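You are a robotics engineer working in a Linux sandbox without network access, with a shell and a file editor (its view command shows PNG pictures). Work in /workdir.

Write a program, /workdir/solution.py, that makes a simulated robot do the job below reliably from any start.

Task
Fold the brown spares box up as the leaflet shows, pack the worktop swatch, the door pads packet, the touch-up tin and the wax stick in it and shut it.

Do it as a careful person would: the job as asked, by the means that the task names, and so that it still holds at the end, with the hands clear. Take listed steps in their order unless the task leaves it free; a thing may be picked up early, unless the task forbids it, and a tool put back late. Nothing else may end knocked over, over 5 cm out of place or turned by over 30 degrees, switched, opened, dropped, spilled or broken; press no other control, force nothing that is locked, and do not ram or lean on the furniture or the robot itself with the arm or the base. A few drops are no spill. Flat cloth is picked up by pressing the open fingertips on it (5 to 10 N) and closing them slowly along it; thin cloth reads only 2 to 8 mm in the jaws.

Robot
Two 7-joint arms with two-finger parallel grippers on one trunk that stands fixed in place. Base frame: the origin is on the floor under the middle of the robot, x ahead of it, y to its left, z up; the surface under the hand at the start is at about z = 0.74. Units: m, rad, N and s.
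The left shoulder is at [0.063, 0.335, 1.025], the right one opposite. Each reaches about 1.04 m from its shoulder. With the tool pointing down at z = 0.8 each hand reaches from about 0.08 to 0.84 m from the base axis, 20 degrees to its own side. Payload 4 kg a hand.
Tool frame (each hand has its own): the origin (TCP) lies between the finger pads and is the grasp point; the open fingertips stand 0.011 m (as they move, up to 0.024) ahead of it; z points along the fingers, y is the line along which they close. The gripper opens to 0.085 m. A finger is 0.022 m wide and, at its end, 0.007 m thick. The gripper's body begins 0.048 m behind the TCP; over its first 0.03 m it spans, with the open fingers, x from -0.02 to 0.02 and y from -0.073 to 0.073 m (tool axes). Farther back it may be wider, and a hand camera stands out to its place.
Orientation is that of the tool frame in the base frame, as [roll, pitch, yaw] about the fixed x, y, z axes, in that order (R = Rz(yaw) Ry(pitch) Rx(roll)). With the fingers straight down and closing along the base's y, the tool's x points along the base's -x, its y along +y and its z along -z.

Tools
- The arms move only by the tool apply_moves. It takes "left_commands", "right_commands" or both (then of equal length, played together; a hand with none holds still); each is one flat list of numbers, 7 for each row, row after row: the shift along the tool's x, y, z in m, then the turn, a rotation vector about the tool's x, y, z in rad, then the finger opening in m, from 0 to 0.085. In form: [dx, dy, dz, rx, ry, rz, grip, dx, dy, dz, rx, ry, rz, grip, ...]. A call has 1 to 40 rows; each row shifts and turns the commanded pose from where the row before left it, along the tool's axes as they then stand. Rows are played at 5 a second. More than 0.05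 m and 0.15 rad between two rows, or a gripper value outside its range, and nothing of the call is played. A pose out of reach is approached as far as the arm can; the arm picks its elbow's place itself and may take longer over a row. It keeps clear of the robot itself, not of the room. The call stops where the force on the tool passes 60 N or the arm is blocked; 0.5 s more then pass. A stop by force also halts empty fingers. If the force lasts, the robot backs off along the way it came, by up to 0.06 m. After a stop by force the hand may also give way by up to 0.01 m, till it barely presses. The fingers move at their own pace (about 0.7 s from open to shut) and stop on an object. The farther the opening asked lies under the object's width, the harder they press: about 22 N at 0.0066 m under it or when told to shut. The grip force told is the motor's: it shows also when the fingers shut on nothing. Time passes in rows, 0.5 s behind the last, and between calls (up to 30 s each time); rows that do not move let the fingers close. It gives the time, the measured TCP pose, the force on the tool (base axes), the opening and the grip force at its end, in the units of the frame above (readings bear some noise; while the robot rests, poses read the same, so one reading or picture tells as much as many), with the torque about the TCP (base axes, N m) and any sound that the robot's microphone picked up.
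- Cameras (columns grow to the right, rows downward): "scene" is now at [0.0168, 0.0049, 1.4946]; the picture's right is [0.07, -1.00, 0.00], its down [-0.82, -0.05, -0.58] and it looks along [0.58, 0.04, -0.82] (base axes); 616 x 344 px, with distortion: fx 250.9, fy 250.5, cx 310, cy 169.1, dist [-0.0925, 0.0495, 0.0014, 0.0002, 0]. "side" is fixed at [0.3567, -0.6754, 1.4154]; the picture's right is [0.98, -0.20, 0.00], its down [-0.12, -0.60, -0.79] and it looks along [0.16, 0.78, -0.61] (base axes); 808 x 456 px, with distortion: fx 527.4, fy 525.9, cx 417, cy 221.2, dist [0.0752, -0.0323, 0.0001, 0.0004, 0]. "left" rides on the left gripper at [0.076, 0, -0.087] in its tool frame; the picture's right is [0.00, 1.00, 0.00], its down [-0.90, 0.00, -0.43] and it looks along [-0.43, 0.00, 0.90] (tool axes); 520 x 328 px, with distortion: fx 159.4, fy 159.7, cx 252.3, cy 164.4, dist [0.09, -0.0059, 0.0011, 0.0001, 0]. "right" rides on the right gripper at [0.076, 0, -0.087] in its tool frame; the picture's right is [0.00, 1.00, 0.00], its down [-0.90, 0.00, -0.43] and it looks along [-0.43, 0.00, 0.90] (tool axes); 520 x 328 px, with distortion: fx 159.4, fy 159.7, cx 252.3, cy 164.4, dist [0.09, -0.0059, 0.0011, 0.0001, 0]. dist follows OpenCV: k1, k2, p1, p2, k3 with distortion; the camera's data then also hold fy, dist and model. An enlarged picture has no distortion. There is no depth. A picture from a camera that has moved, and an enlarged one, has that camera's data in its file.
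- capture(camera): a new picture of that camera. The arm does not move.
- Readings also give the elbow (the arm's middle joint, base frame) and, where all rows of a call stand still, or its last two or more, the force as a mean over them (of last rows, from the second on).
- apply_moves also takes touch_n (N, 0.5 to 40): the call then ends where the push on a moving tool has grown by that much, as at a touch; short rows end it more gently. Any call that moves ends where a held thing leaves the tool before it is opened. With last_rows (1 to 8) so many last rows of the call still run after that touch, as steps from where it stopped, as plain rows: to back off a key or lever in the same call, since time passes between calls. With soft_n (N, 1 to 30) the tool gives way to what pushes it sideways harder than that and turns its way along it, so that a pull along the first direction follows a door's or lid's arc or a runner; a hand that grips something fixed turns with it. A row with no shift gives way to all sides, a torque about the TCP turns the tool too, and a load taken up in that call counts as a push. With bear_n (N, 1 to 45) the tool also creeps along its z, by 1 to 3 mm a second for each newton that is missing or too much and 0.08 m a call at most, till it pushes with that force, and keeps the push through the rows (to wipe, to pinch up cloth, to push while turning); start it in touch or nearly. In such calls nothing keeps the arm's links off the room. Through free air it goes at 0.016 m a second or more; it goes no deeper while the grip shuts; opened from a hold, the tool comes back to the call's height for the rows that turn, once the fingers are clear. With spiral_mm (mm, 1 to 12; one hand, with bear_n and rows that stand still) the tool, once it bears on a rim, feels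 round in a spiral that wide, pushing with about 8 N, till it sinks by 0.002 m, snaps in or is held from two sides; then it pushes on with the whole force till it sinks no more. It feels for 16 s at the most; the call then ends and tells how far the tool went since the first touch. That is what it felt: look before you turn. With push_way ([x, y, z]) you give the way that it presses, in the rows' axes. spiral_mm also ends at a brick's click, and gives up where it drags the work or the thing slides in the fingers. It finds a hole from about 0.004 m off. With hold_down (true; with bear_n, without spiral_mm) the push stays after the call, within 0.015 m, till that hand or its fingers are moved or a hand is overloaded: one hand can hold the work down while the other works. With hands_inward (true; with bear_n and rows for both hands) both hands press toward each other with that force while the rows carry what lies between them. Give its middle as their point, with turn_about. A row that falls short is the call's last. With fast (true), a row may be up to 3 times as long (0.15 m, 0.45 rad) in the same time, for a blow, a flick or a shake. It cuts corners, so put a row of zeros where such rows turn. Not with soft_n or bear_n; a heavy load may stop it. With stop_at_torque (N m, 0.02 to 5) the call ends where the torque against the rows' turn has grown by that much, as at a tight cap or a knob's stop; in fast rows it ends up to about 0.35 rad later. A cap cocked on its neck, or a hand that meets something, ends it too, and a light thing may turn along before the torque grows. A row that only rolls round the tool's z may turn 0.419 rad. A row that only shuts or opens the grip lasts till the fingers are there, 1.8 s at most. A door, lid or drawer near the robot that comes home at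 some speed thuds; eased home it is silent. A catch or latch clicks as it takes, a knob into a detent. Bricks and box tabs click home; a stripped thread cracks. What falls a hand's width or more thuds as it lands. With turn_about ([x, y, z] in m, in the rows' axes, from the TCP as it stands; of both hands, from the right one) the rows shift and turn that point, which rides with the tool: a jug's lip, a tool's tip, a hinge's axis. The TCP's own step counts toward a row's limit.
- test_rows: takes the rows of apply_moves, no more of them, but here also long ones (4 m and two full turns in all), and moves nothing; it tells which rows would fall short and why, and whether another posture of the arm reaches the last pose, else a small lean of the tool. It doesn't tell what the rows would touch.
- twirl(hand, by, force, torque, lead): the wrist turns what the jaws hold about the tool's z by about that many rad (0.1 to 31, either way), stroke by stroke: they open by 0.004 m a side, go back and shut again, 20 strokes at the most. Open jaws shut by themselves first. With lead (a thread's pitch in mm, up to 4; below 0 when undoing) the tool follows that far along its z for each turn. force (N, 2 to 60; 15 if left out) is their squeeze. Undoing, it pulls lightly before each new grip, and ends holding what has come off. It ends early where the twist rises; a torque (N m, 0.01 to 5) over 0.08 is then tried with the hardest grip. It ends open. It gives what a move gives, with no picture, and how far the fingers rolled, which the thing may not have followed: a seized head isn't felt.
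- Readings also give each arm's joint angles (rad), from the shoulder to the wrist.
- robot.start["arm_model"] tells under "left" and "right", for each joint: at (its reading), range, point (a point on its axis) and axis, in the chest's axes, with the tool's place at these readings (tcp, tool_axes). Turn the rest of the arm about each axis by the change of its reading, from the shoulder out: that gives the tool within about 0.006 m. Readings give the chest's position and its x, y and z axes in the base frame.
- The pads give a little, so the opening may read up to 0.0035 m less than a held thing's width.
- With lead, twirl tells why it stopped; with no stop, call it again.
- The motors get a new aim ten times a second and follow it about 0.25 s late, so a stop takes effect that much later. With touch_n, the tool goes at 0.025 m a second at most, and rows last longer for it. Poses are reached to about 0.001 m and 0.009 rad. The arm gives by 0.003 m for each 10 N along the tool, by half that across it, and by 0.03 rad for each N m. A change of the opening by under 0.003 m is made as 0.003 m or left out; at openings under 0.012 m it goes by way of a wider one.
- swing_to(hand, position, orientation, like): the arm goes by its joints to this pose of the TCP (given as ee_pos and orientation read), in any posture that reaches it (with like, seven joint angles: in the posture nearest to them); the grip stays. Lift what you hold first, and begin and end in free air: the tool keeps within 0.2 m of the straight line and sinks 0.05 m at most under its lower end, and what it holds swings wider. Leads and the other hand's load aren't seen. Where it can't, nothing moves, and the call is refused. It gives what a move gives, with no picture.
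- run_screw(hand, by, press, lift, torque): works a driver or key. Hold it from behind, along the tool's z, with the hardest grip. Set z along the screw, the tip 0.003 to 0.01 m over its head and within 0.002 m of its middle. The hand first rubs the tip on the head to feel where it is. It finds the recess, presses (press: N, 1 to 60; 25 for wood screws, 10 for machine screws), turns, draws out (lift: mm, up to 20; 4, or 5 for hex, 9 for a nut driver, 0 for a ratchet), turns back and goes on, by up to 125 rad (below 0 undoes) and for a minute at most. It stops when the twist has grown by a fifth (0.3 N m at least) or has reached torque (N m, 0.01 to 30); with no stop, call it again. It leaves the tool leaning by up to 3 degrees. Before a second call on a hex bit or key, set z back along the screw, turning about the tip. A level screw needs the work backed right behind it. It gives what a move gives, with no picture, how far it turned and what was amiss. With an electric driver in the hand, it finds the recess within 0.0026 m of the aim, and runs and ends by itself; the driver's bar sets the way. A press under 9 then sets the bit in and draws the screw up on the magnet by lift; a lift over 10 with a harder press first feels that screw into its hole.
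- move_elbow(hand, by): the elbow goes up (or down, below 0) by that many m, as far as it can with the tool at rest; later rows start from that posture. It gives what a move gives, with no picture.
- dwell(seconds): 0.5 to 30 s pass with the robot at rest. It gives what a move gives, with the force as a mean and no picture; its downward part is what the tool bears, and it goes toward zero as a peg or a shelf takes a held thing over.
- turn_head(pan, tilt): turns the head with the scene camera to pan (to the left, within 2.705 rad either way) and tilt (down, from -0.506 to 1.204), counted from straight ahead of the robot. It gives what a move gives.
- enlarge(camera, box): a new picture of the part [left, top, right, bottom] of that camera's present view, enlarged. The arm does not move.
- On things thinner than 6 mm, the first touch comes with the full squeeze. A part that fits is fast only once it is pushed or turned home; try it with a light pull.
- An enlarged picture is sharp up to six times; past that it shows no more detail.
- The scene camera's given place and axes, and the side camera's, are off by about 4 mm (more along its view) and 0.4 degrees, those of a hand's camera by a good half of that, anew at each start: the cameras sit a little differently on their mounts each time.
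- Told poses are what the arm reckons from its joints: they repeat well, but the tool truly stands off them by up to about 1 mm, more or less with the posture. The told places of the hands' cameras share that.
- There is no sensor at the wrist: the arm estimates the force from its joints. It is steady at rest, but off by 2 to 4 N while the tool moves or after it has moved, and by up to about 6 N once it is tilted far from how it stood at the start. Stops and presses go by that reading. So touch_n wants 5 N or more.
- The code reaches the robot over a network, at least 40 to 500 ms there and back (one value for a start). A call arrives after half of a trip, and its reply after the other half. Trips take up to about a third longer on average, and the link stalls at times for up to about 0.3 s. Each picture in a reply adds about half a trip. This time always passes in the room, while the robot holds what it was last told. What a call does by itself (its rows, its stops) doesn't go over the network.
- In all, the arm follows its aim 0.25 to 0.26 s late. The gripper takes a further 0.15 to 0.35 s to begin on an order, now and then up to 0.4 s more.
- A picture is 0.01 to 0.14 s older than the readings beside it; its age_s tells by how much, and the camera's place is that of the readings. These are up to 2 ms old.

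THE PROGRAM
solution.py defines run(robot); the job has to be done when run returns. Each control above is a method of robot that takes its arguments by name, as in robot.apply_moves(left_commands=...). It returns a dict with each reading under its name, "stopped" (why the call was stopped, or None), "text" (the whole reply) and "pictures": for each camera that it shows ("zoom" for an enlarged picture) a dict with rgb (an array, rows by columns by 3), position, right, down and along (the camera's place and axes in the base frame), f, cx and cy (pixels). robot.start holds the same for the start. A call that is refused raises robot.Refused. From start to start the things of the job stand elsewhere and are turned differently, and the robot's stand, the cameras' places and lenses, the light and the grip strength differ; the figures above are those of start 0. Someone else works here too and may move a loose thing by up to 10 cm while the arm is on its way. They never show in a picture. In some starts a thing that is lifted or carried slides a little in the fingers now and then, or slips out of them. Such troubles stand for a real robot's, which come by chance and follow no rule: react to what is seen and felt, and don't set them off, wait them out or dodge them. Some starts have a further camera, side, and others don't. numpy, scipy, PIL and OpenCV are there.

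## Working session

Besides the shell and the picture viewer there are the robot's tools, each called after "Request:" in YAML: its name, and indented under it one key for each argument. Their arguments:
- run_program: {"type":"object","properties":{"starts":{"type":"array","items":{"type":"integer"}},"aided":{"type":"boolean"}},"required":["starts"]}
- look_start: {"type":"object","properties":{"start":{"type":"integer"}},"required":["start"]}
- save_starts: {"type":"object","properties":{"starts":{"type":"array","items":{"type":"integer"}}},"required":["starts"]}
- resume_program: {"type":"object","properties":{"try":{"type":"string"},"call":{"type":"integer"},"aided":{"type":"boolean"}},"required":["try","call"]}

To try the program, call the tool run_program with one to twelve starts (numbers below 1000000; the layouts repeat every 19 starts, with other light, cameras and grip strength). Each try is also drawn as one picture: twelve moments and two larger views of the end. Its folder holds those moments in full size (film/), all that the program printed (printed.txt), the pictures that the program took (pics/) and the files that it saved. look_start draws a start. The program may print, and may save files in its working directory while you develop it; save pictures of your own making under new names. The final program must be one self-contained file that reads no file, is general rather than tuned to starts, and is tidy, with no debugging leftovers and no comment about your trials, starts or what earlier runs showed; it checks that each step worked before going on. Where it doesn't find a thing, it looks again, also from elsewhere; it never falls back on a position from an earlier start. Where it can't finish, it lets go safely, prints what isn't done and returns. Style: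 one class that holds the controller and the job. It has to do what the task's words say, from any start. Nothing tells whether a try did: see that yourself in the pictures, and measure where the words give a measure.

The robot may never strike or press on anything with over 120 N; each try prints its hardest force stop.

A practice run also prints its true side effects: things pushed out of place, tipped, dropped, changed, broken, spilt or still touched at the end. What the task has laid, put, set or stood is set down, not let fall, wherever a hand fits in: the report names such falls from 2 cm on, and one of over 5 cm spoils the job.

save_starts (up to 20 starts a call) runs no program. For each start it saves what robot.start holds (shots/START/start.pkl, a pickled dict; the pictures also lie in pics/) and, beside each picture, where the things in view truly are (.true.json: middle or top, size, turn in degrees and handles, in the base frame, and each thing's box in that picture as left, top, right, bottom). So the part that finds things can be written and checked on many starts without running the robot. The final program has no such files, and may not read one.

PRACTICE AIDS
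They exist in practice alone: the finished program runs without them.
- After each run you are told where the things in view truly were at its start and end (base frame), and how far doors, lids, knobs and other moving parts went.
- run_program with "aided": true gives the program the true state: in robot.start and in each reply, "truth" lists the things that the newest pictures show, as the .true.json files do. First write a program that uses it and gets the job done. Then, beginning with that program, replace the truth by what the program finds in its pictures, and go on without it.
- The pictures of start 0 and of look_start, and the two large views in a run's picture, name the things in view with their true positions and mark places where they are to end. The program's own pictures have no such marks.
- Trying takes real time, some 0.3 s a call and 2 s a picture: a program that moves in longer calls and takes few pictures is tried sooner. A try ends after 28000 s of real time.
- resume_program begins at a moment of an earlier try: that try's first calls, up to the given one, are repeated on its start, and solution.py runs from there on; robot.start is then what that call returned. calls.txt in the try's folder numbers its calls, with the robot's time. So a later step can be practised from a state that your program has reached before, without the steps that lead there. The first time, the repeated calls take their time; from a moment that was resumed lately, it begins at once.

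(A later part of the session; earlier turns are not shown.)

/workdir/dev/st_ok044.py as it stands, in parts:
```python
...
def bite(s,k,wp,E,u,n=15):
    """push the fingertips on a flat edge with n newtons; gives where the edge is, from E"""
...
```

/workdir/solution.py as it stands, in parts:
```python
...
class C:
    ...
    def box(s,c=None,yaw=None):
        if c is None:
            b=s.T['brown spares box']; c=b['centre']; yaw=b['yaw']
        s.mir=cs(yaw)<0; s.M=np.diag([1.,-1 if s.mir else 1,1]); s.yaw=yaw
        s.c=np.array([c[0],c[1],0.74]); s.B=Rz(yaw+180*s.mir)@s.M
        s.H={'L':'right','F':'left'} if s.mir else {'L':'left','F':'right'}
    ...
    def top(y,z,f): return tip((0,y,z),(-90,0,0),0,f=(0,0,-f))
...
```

```bash
cd /workdir
python3 - <<'E'
from PIL import Image; import glob,json,pickle,numpy as np
for f in sorted(glob.glob('/workdir/runs/043_start14/pics/*_zoom.png'))[::9]:
    print(f[-12:],Image.open(f).size,json.load(open(f[:-3]+'json'))['f'])
for n in range(19):
    st=pickle.load(open(f'/workdir/shots/{n}/start.pkl','rb'))
    print(n,np.round(st['left_joint angles'],1),np.round(st['right_joint angles'],1),[ (round(p['f']),p['rgb'].shape[1]) for p in st['pictures'].values()],st['head pan, tilt'])
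T=json.load(open('/workdir/shots/9/pics/000_scene.true.json'))
for x in T[:8]: print(x)
E
```

```text
013_zoom.png (808, 455) 1329.8
075_zoom.png (808, 455) 1329.4
117_zoom.png (520, 327) 285.7
144_zoom.png (520, 327) 285.7
185_zoom.png (808, 455) 1329.4
225_zoom.png (808, 455) 1332.6
0 [ 0.5  0.4  1.   1.6 -0.4  1.4 -2.6] [ 0.4  0.5 -0.4  1.4  0.2  1.3  2.4] [(251, 616), (159, 520), (159, 520), (527, 808)] [0.066, 0.956]
1 [-0.6  0.5 -1.   1.6  0.4  1.3  2.7] [-0.   0.6 -0.7  1.4  0.4  1.3  2.5] [(242, 616), (159, 520), (159, 520), (506, 808)] [0.003, 0.853]
2 [ 0.3  0.5  0.6  1.4 -0.3  1.3 -2.8] [ 0.1  0.6 -0.6  1.3  0.3  1.3  2.5] [(265, 616), (159, 520), (159, 520), (551, 808)] [-0.288, 1.121]
3 [-0.2  0.5 -0.8  1.5  0.4  1.3  2.5] [-0.2  0.6 -0.8  1.5  0.4  1.3  2.5] [(260, 616), (159, 520), (159, 520), (621, 808)] [-0.059, 0.925]
4 [-0.5  0.6 -1.3  1.5  0.6  1.5  2.4] [-0.   0.6 -0.7  1.4  0.3  1.3  2.5] [(223, 616), (159, 520), (159, 520), (472, 808)] [-0.112, 0.958]
5 [ 0.6  0.5  1.2  1.6 -0.4  1.4 -2.4] [ 0.8  0.3 -0.   1.4  0.   1.4  2.4] [(220, 616), (159, 520), (159, 520), (593, 808)] [0.129, 0.923]
6 [ 0.5  0.6  1.   1.4 -0.5  1.4 -2.6] [ 0.2  0.6 -0.5  1.2  0.3  1.4  2.5] [(253, 616), (159, 520), (159, 520), (538, 808)] [-0.051, 0.998]
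7 [-0.7  0.5 -1.2  1.6  0.5  1.3  2.6] [-0.   0.3 -0.7  1.4  0.2  1.4  2.5] [(302, 616), (159, 520), (159, 520), (452, 808)] [-0.042, 0.92]
8 [-0.6  0.5 -1.1  1.5  0.4  1.5  2.6] [-0.1  0.6 -0.7  1.4  0.4  1.4  2.5] [(300, 616), (159, 520), (159, 520), (471, 808)] [0.035, 1.004]
9 [ 2.2 -0.8  1.4  1.6  0.8  1.7  2.3] [ 0.2  0.4 -0.5  1.4  0.2  1.4  2.4] [(285, 616), (159, 520), (159, 520), (621, 808)] [0.047, 0.909]
10 [ 0.4  0.4  0.7  1.5 -0.3  1.3 -2.8] [ 0.3  0.4 -0.5  1.4  0.2  1.4  2.4] [(277, 616), (159, 520), (159, 520), (621, 808)] [-0.093, 0.942]
11 [ 0.1  0.2  0.5  1.6 -0.1  1.4 -2.7] [ 0.8  0.4 -0.   1.5  0.   1.3  2.3] [(220, 616), (159, 520), (159, 520), (441, 808)] [0.159, 0.887]
12 [ 0.8  0.5  1.2  1.6 -0.5  1.4 -2.6] [-0.   0.4 -0.7  1.5  0.2  1.4  2.4] [(261, 616), (159, 520), (159, 520), (621, 808)] [0.08, 1.012]
13 [-0.2  0.5 -0.8  1.5  0.4  1.2  2.5] [-0.3  0.6 -0.9  1.5  0.4  1.3  2.5] [(300, 616), (159, 520), (159, 520), (536, 808)] [0.012, 0.955]
14 [ 0.   0.2 -0.4  1.6  0.1  1.4  2.7] [ 0.2  0.4 -0.5  1.4  0.2  1.4  2.4] [(301, 616), (159, 520), (159, 520), (463, 808)] [-0.112, 0.984]
15 [-0.6  0.6 -0.9  1.5  0.5  1.3  2.8] [ 0.3  0.4 -0.4  1.4  0.2  1.4  2.5] [(255, 616), (159, 520), (159, 520), (451, 808)] [0.155, 0.88]
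16 [ 0.5  0.4  1.   1.6 -0.4  1.3 -2.6] [ 0.7  0.3 -0.1  1.5  0.   1.3  2.4] [(232, 616), (159, 520), (159, 520), (621, 808)] [0.037, 0.96]
17 [-0.7  0.4 -1.1  1.5  0.4  1.5  2.7] [ 0.2  0.4 -0.5  1.3  0.2  1.4  2.5] [(295, 616), (159, 520), (159, 520), (445, 808)] [0.033, 0.927]
18 [ 0.3  0.5  0.8  1.5 -0.4  1.3 -2.6] [ 0.8  0.4 -0.   1.5  0.   1.2  2.3] [(226, 616), (159, 520), (159, 520), (550, 808)] [0.389, 0.778]Traceback (most recent call last):
  File "<stdin>", line 8, in <module>
KeyError: slice(None, 8, None)
```

```bash
mkdir -p /workdir/src; cd /workdir; cat > src/a_head.py <<'E'
"""Folds the spares box, packs the four spares in it and shuts it.

Lengths are in mm, angles in degrees and forces in N. Heights count from the table top.
The world is mirrored where need be, so that the blank's lid always lies toward +y: the
hand on that side is LID, the other is FRONT. The box frame has its origin under the
middle of the box's floor and its y toward the lid.
"""
import re
from collections import namedtuple

import cv2
import numpy as np
from scipy.optimize import least_squares
from scipy.spatial.transform import Rotation

LID, FRONT = 1, -1
HANDS = (LID, FRONT)
TABLE_HEIGHT = 740.0
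SHOULDER = np.array([63.0, 335.0, 285.0])
WORLD = (0.0, 0.0, 0.0)
CARD = 3.0

# A waypoint of one hand; what is None stays as it is. turn is (azimuth of the hand's
# camera, lean toward +x, lean toward +y); force is what the tool is to push with there.
Pose = namedtuple("Pose", "tcp turn grip force", defaults=(None, None, None, None))


class Setback(Exception):
    """A step did not work as meant."""


def cos(angle):
    return np.cos(np.radians(angle))


def sin(angle):
    return np.sin(np.radians(angle))


def heading(angle):
    return np.array([cos(angle), sin(angle)])


def bearing(vector):
    return np.degrees(np.arctan2(vector[1], vector[0]))


def wrap(angle):
    return (angle + 180) % 360 - 180


def rotation(vector):
    return cv2.Rodrigues(np.radians(np.asarray(vector, float)))[0]


def spin(angle):
    return rotation((0, 0, angle))


def to_world(frame, points):
    return np.asarray(points, float) @ spin(frame[2]).T + (frame[0], frame[1], 0)


def to_frame(frame, points):
    return (np.asarray(points, float) - (frame[0], frame[1], 0)) @ spin(frame[2])


def tool_axes(turn):
    return rotation((-turn[2], turn[1], 0)) @ spin(turn[0]) @ np.diag([1.0, -1.0, -1.0])


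def finger_length(grip):
    """How far the fingertips stand ahead of the TCP; the jaws swing on 57 mm links."""
    return 11 + (np.sqrt(57.15 ** 2 - (grip / 2 - 5) ** 2) - 43.1) * 13 / 13.85


def tip(point, turn, grip=0, force=None, across=0):
    """The waypoint that puts the fingertips, or a point across from their middle, here."""
    offset = tool_axes(turn) @ (0, across, finger_length(grip))
    return Pose(np.asarray(point, float) - offset, turn, grip, force)


E
cat > src/b_motion.py <<'E'
class BoxPacker:
    def __init__(self, robot):
        self.robot = robot
        self.reply = robot.start
        self.flip = 1
        self.box = WORLD
        self.clicks = 0
        self.aim = {}
        self.lenses = {}
        self.mounts = {}
        self.read_aims()

    # ---------------------------------------------------------------- arms

    def arm(self, hand):
        return "left" if hand * self.flip > 0 else "right"

    def mirror(self):
        return np.diag([1.0, self.flip, 1.0])

    def from_base(self, position):
        return self.mirror() @ position * 1000 - (0, 0, TABLE_HEIGHT)

    def reading(self, hand, name):
        return np.array(self.reply[f"{self.arm(hand)}_{name}"])

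    def tcp(self, hand, frame=None):
        return to_frame(frame or self.box, self.from_base(self.reading(hand, "ee_pos")))

    def axes(self, hand):
        told = Rotation.from_euler("xyz", self.reading(hand, "orientation")).as_matrix()
        return self.mirror() @ told @ self.mirror()

    def push(self, hand):
        """The force with which the tool pushes, in the box's axes."""
        return -self.mirror() @ self.reading(hand, "ft_force") @ spin(self.box[2])

    def opening(self, hand):
        return 1000 * float(self.reading(hand, "width"))

    def measured(self, hand):
        """The hand's pose as read; the wrist's joint tells how far round it has turned."""
        axes, tcp = self.axes(hand), self.tcp(hand, WORLD)
        lean = np.degrees(np.arccos(np.clip(-axes[2, 2], -1, 1))) * heading(bearing(-axes[:, 2]))
        azimuth = bearing(rotation((lean[1], -lean[0], 0)) @ axes[:, 0])
        forearm = bearing(tcp - self.from_base(self.reading(hand, "elbow")))
        wound = forearm - hand * np.degrees(self.reading(hand, "joint angles")[6])
        grip = self.aim[hand].grip if hand in self.aim else min(85, self.opening(hand))
        return Pose(tcp, np.array([wound + wrap(azimuth - wound), *lean]), grip)

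    def read_aims(self, hands=HANDS):
        for hand in hands:
            self.aim[hand] = self.measured(hand)

    def sag(self, hand, tcp):
        """The arm's compliance at this place, in mm for each N."""
        out, up = (tcp - SHOULDER * (1, hand, 1)) * (0.001, 0.001, 0), np.array([0, 0, 1.0])
        return np.diag([0.72, 0.72, 1.2 * np.linalg.norm(out)]) + 0.45 * (np.outer(out, up) + np.outer(up, out))

    def resolve(self, hand, pose, before, frame):
        """A waypoint as a full pose in the world, aimed past its place by what the arm gives."""
        tcp = before.tcp if pose.tcp is None else to_world(frame, pose.tcp)
        if pose.force is not None:
            tcp = tcp + self.sag(hand, tcp) @ spin(frame[2]) @ pose.force
        turn = before.turn
        if pose.turn is not None:
            turn = np.array([pose.turn[0] + frame[2], *spin(frame[2])[:2, :2] @ pose.turn[1:]])
        return Pose(tcp, turn, before.grip if pose.grip is None else pose.grip)

    def rows(self, start, poses):
        """The robot's rows that lead from start through these poses."""
        rows, tcp, axes = [], start.tcp, tool_axes(start.turn)
        for pose in poses:
            target = tool_axes(pose.turn)
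            turn = Rotation.from_matrix(self.mirror() @ axes.T @ target @ self.mirror()).as_rotvec()
            rows += [*self.mirror() @ axes.T @ (pose.tcp - tcp) / 1000, *turn, pose.grip / 1000]
            tcp, axes = pose.tcp, target
        return [float(number) for number in rows]

    def go(self, ways, step=40, frame=None, **options):
        """Moves the hands together, each through its list of waypoints in the box frame."""
        last = {hand: self.aim[hand] for hand in ways}
        paths = {hand: [] for hand in ways}
        for index in range(max(map(len, ways.values()))):
            goals = {hand: self.resolve(hand, way[index], last[hand], frame or self.box)
                     if index < len(way) else last[hand] for hand, way in ways.items()}
            count = 1
            for hand, goal in goals.items():
                turn = goal.turn - last[hand].turn
                count = max(count, np.linalg.norm(goal.tcp - last[hand].tcp) / step,
                            (abs(turn[0]) + np.linalg.norm(turn[1:])) / 7.5)
            for hand, goal in goals.items():
                tcp, turn = last[hand][:2]
                paths[hand] += [Pose(tcp + (goal.tcp - tcp) * part, turn + (goal.turn - turn) * part, goal.grip)
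                                for part in np.linspace(0, 1, int(np.ceil(count)) + 1)[1:]]
            last = goals
        return self.play(paths, step, options)

    def play(self, paths, step, options):
        """Plays close-set poses. Tells whether a touch ended them; other stops are setbacks."""
        while next(iter(paths.values())):
            commands = {f"{self.arm(hand)}_commands": self.rows(self.aim[hand], path[:40])
                        for hand, path in paths.items()}
            stop = self.hear(self.robot.apply_moves(**commands, **options))
            if stop:
                idle = {hand: [self.aim[hand]] for hand in HANDS if hand not in paths}
                self.read_aims()
                if "held thing left" in stop:
                    row = int(re.search(r"row (\d+)", self.reply["text"]).group(1))
                    rest = {hand: path[min(max(1, row - 1), len(path) - 1):] for hand, path in paths.items()}
                    return self.go({**rest, **idle}, step, WORLD, **options)
                if "touch_n" not in options:
                    raise Setback(f"the move was stopped: {stop}")
                if idle:
                    self.go(idle, 5, WORLD)
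                return True
            if "out of reach" in self.reply["text"]:
                self.read_aims(paths)
                raise Setback("a pose was out of reach")
            for hand, path in paths.items():
                self.aim[hand] = path[:40][-1]
            paths = {hand: path[40:] for hand, path in paths.items()}
        return False

    def hear(self, reply):
        self.reply = reply
        self.clicks += sum(line.count("click") for line in reply["text"].splitlines() if "heard" in line)
        return reply["stopped"]

    def settle(self, *hands):
        """Takes out what the sum of the rows has drifted; for hands in free air."""
        goals = {hand: [self.aim[hand]] for hand in hands}
        self.read_aims(hands)
        self.go(goals, frame=WORLD)

    def bear_down(self, hand, force, grip, rows=8):
        """Presses straight down with this force while the jaws go to this opening."""
        down = self.mirror() @ self.axes(hand).T @ (0, 0, -1)
        self.hear(self.robot.apply_moves(**{f"{self.arm(hand)}_commands": [0, 0, 0, 0, 0, 0, grip / 1000] * rows},
                                         bear_n=force, push_way=down.tolist()))
        self.aim[hand] = self.measured(hand)._replace(grip=grip)

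    def swing(self, hand, tcp, azimuth=0):
        """Brings the raised hand to this place with the elbow up and the wrist unwound."""
        inward = -hand * bearing(tcp - SHOULDER * (1, hand, 1))
        axes = self.mirror() @ tool_axes((azimuth, 0, 0)) @ self.mirror()
        posture = np.radians([inward, 25, 0, 90, 0, 65, -hand * azimuth - inward])
        try:
            self.hear(self.robot.swing_to(
                hand=self.arm(hand), position=(self.mirror() @ (tcp + (0, 0, TABLE_HEIGHT)) / 1000).tolist(),
                orientation=Rotation.from_matrix(axes).as_euler("xyz").tolist(), like=posture.tolist()))
            self.read_aims([hand])
        except self.robot.Refused:
            self.go({hand: [Pose(tcp, (azimuth, 0, 0))]}, frame=WORLD)

    def stand_back(self, x, y, z=225, azimuth=0):
        """Raises both hands straight up and takes each to its own side."""
        self.go({hand: [Pose((*self.aim[hand].tcp[:2], max(self.aim[hand].tcp[2], z - 25))),
                        Pose((x, hand * y, z), (hand * azimuth, 0, 0), 85)] for hand in HANDS}, frame=WORLD)

E
cat > src/c_cam.py <<'E'
    # ---------------------------------------------------------------- cameras

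    def camera_pose(self, picture):
        axes = np.array([picture["right"], picture["down"], picture["along"]]) @ self.mirror()
        return self.from_base(picture["position"]), axes

    def set_up_cameras(self):
        """Turns the head to the table and notes each camera's lens and where it rides."""
        self.hear(self.robot.turn_head(pan=0.0, tilt=0.94))
        for name in ("scene", "left", "right"):
            self.lenses[name] = self.robot.capture(camera=name)["pictures"][name]
        for hand in HANDS:
            origin, axes = self.camera_pose(self.lenses[self.arm(hand)])
            tool = self.axes(hand) @ self.mirror()
            self.lenses[self.arm(hand)]["ride"] = ((origin - self.tcp(hand, WORLD)) @ tool, axes @ tool)

    def shoot(self, hand, points):
        """An enlarged view of these points from a hand's camera, or from the head's."""
        name = self.arm(hand) if hand else "scene"
        lens = self.lenses[name]
        origin, axes = self.camera_pose(lens)
        if hand:
            tool = self.axes(hand) @ self.mirror()
            origin, axes = self.tcp(hand, WORLD) + tool @ lens["ride"][0], lens["ride"][1] @ tool.T
        rays = (points - origin) @ axes.T
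        pixels = rays[:, :2] / np.maximum(rays[:, 2:], 10) * lens["f"] + (lens["cx"], lens["cy"])
        size = np.array(lens["rgb"].shape[1::-1])
        low, high = np.clip(pixels.min(0), 0, size - 40), np.clip(pixels.max(0), 40, size)
        picture = self.robot.enlarge(camera=name, box=[int(edge) for edge in (*low, *high)])["pictures"]["zoom"]
        return View(name, picture["rgb"], *self.camera_pose(picture), picture["f"], np.array([picture["cx"], picture["cy"]]))

E
cat > dev/x1.py <<'E'
View=namedtuple('View','camera rgb origin axes focus centre')
import pickle
def block(c,sx,sy,z): return np.array([(c[0]+a*sx,c[1]+b*sy,h) for a in (-1,1) for b in (-1,1) for h in (0,z)],float)
def run(robot):
    s=BoxPacker(robot); D={}
    T={x['name']:x for x in robot.start['truth']}
    s.stand_back(400,500,260,0) if 0 else None
    for h in sorted(HANDS,key=lambda h:-h*s.aim[h].tcp[1]):
        s.swing(h,np.array([400,h*500,260.])); print(s.reply['time_s'],s.reading(h,'joint angles'),s.aim[h])
    s.set_up_cameras()
    D['table']=[s.shoot(0,block((620,y),320,350,0)) for y in (350,-350)]
    for x in s.robot.capture(camera='scene')['truth']: T[x['name']]=x
    b=T['brown spares box']; pose=(b['centre'][0]*1000,b['centre'][1]*1000,b['yaw'])
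    P=to_world(pose,block((0,74),190,320,60))
    s.stand_back(min(pose[0],560)-30,250)
    D['near']=[s.shoot(h,P) for h in (0,1,-1)]
    s.stand_back(min(pose[0],560),200,225,90)
    D['turned']=[s.shoot(h,P) for h in (1,-1)]
    print(s.reply['time_s'],s.reading(1,'joint angles'),s.reading(-1,'joint angles'))
    for c in ('scene','left','right'):
        for x in s.robot.capture(camera=c)['truth']: T[x['name']]=x
    pickle.dump(({k:[tuple(v) for v in w] for k,w in D.items()},T),open('views.pkl','wb'))
E
cat src/a_head.py src/b_motion.py src/c_cam.py dev/x1.py > solution.py; python3 -m py_compile solution.py
```

```text
(no output)
```

Request:
run_program:
  starts: [9]
  aided: true

```text
start 9: the program ran to its end; ended at 25 s after 19 calls; force stops 0; side effects: none; picture: runs/047_start9/film.png
truly, at the start (base frame, m): brown spares box middle [0.515, 0.031, 0.741], turned 179.0 degrees; worktop swatch middle [0.485, 0.404, 0.75], turned 103.0 degrees; brown spares box inside top [0.514, 0.029, 0.743], turned 179.0 degrees; door pads packet middle [0.656, -0.354, 0.75], turned -139.0 degrees; touch-up tin middle [0.686, 0.33, 0.753], turned -95.0 degrees; wax stick middle [0.787, 0.247, 0.749], turned 10.0 degrees; brown spares box right back ear middle [0.393, -0.079, 0.741], turned to 0.0 degrees (shut 90.0, open 0.0); brown spares box back wall middle [0.512, -0.083, 0.741], turned to -0.0 degrees (shut 90.0, open 0.0); brown spares box right lid wing middle [0.4, -0.193, 0.741], turned to 0.0 degrees (shut 90.0, open 0.0); brown spares box lid middle [0.509, -0.192, 0.741], turned to 0.0 degrees (shut 90.0, open 0.0); brown spares box right side middle [0.395, 0.034, 0.741], turned to 0.0 degrees (shut 90.0, open 0.0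); brown spares box inner wall middle [0.519, 0.207, 0.741], turned to -0.0 degrees (shut 90.0, open 0.0); brown spares box left back ear middle [0.631, -0.085, 0.741], turned to 0.0 degrees (shut 90.0, open 0.0); brown spares box wall top middle [0.518, 0.176, 0.741], turned to -0.0 degrees (shut 90.0, open 0.0); brown spares box left lid wing middle [0.617, -0.198, 0.741], turned to 0.0 degrees (shut 90.0, open 0.0); brown spares box lid flap middle [0.506, -0.297, 0.741], turned to 0.0 degrees (shut 90.0, open 0.0)
truly, at the end (base frame, m): brown spares box middle [0.515, 0.031, 0.741], turned 179.0 degrees; worktop swatch middle [0.485, 0.404, 0.75], turned 103.0 degrees; brown spares box inside top [0.514, 0.029, 0.743], turned 179.0 degrees; door pads packet middle [0.656, -0.354, 0.75], turned -139.0 degrees; touch-up tin middle [0.686, 0.33, 0.753], turned -95.0 degrees; wax stick middle [0.787, 0.247, 0.749], turned 10.0 degrees; brown spares box lid middle [0.509, -0.192, 0.741], turned to 0.0 degrees (shut 90.0, open 0.0); brown spares box inner wall middle [0.519, 0.207, 0.741], turned to -0.0 degrees (shut 90.0, open 0.0); brown spares box wall top middle [0.518, 0.176, 0.741], turned to -0.0 degrees (shut 90.0, open 0.0); brown spares box front wall middle [0.517, 0.145, 0.741], turned to -0.0 degrees (shut 90.0, open 0.0); brown spares box lid flap middle [0.506, -0.297, 0.741], turned to 0.0 degrees (shut 90.0, open 0.0); brown spares box left lid wing middle [0.617, -0.198, 0.741], turned to 0.0 degrees (shut 90.0, open 0.0); brown spares box right lid wing middle [0.4, -0.193, 0.741], turned to 0.0 degrees (shut 90.0, open 0.0); brown spares box back wall middle [0.512, -0.083, 0.741], turned to -0.0 degrees (shut 90.0, open 0.0); brown spares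 box right front ear middle [0.398, 0.147, 0.741], turned to -0.0 degrees (shut 90.0, open 0.0); brown spares box left front ear middle [0.636, 0.141, 0.741], turned to -0.0 degrees (shut 90.0, open 0.0)
truly, parts that move: brown spares box right back ear turns from 90 (shut) to 0 (open) degrees: 0 at the start, 0 to 0 on the way, 0 at the end; brown spares box back wall turns from 90 (shut) to 0 (open) degrees: -0 at the start, -0 to -0 on the way, -0 at the end; brown spares box right lid wing turns from 90 (shut) to 0 (open) degrees: 0 at the start, 0 to 0 on the way, 0 at the end; brown spares box lid turns from 90 (shut) to 0 (open) degrees: 0 at the start, 0 to 0 on the way, 0 at the end; brown spares box right side turns from 90 (shut) to 0 (open) degrees: 0 at the start, 0 to 0 on the way, 0 at the end; brown spares box inner wall turns from 90 (shut) to 0 (open) degrees: -0 at the start, -0 to -0 on the way, -0 at the end; brown spares box left back ear turns from 90 (shut) to 0 (open) degrees: 0 at the start, 0 to 0 on the way, 0 at the end; brown spares box wall top turns from 90 (shut) to 0 (open) degrees: -0 at the start, -0 to -0 on the way, -0 at the end
7.9 [-0.604  0.229 -0.168  1.758  0.038  1.157  0.424] Pose(tcp=array([400.2, 500.3, 259.5]), turn=array([ 0.11454593, -0.05747812,  0.09113757]), grip=85, force=None)
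14.5 [-0.62   0.23  -0.185  1.756  0.042  1.162  0.426] Pose(tcp=array([ 400. , -499.9,  260.3]), turn=array([ 0.22918312,  0.00082337, -0.20584224]), grip=85, force=None)
23.9 [ 0.298  0.456  0.03   1.536 -0.016  1.15  -1.833] [ 0.297  0.461  0.031  1.531 -0.009  1.15  -1.841]
```

```bash
cd /workdir; ls; ls src dev; ls runs | tail -5
```

```text
__pycache__
dev
pics
runs
shots
solution.py
src
start0
dev:
e1.py
e10.py
e11.py
e12.py
e13.py
e14.py
e15.py
e16.py
e17.py
e18.py
e2.py
e3.py
e4.py
e5.py
e6.py
e7.py
e8.py
e9.py
fitk.py
lib.py
mont.py
p.sh
plan.png
plan.py
st.py
st_ok044.py
st_old.py
util.py
x1.py

src:
a_head.py
b_motion.py
c_cam.py
045_start10
045_start33
045_start9
046_start33
047_start9
```

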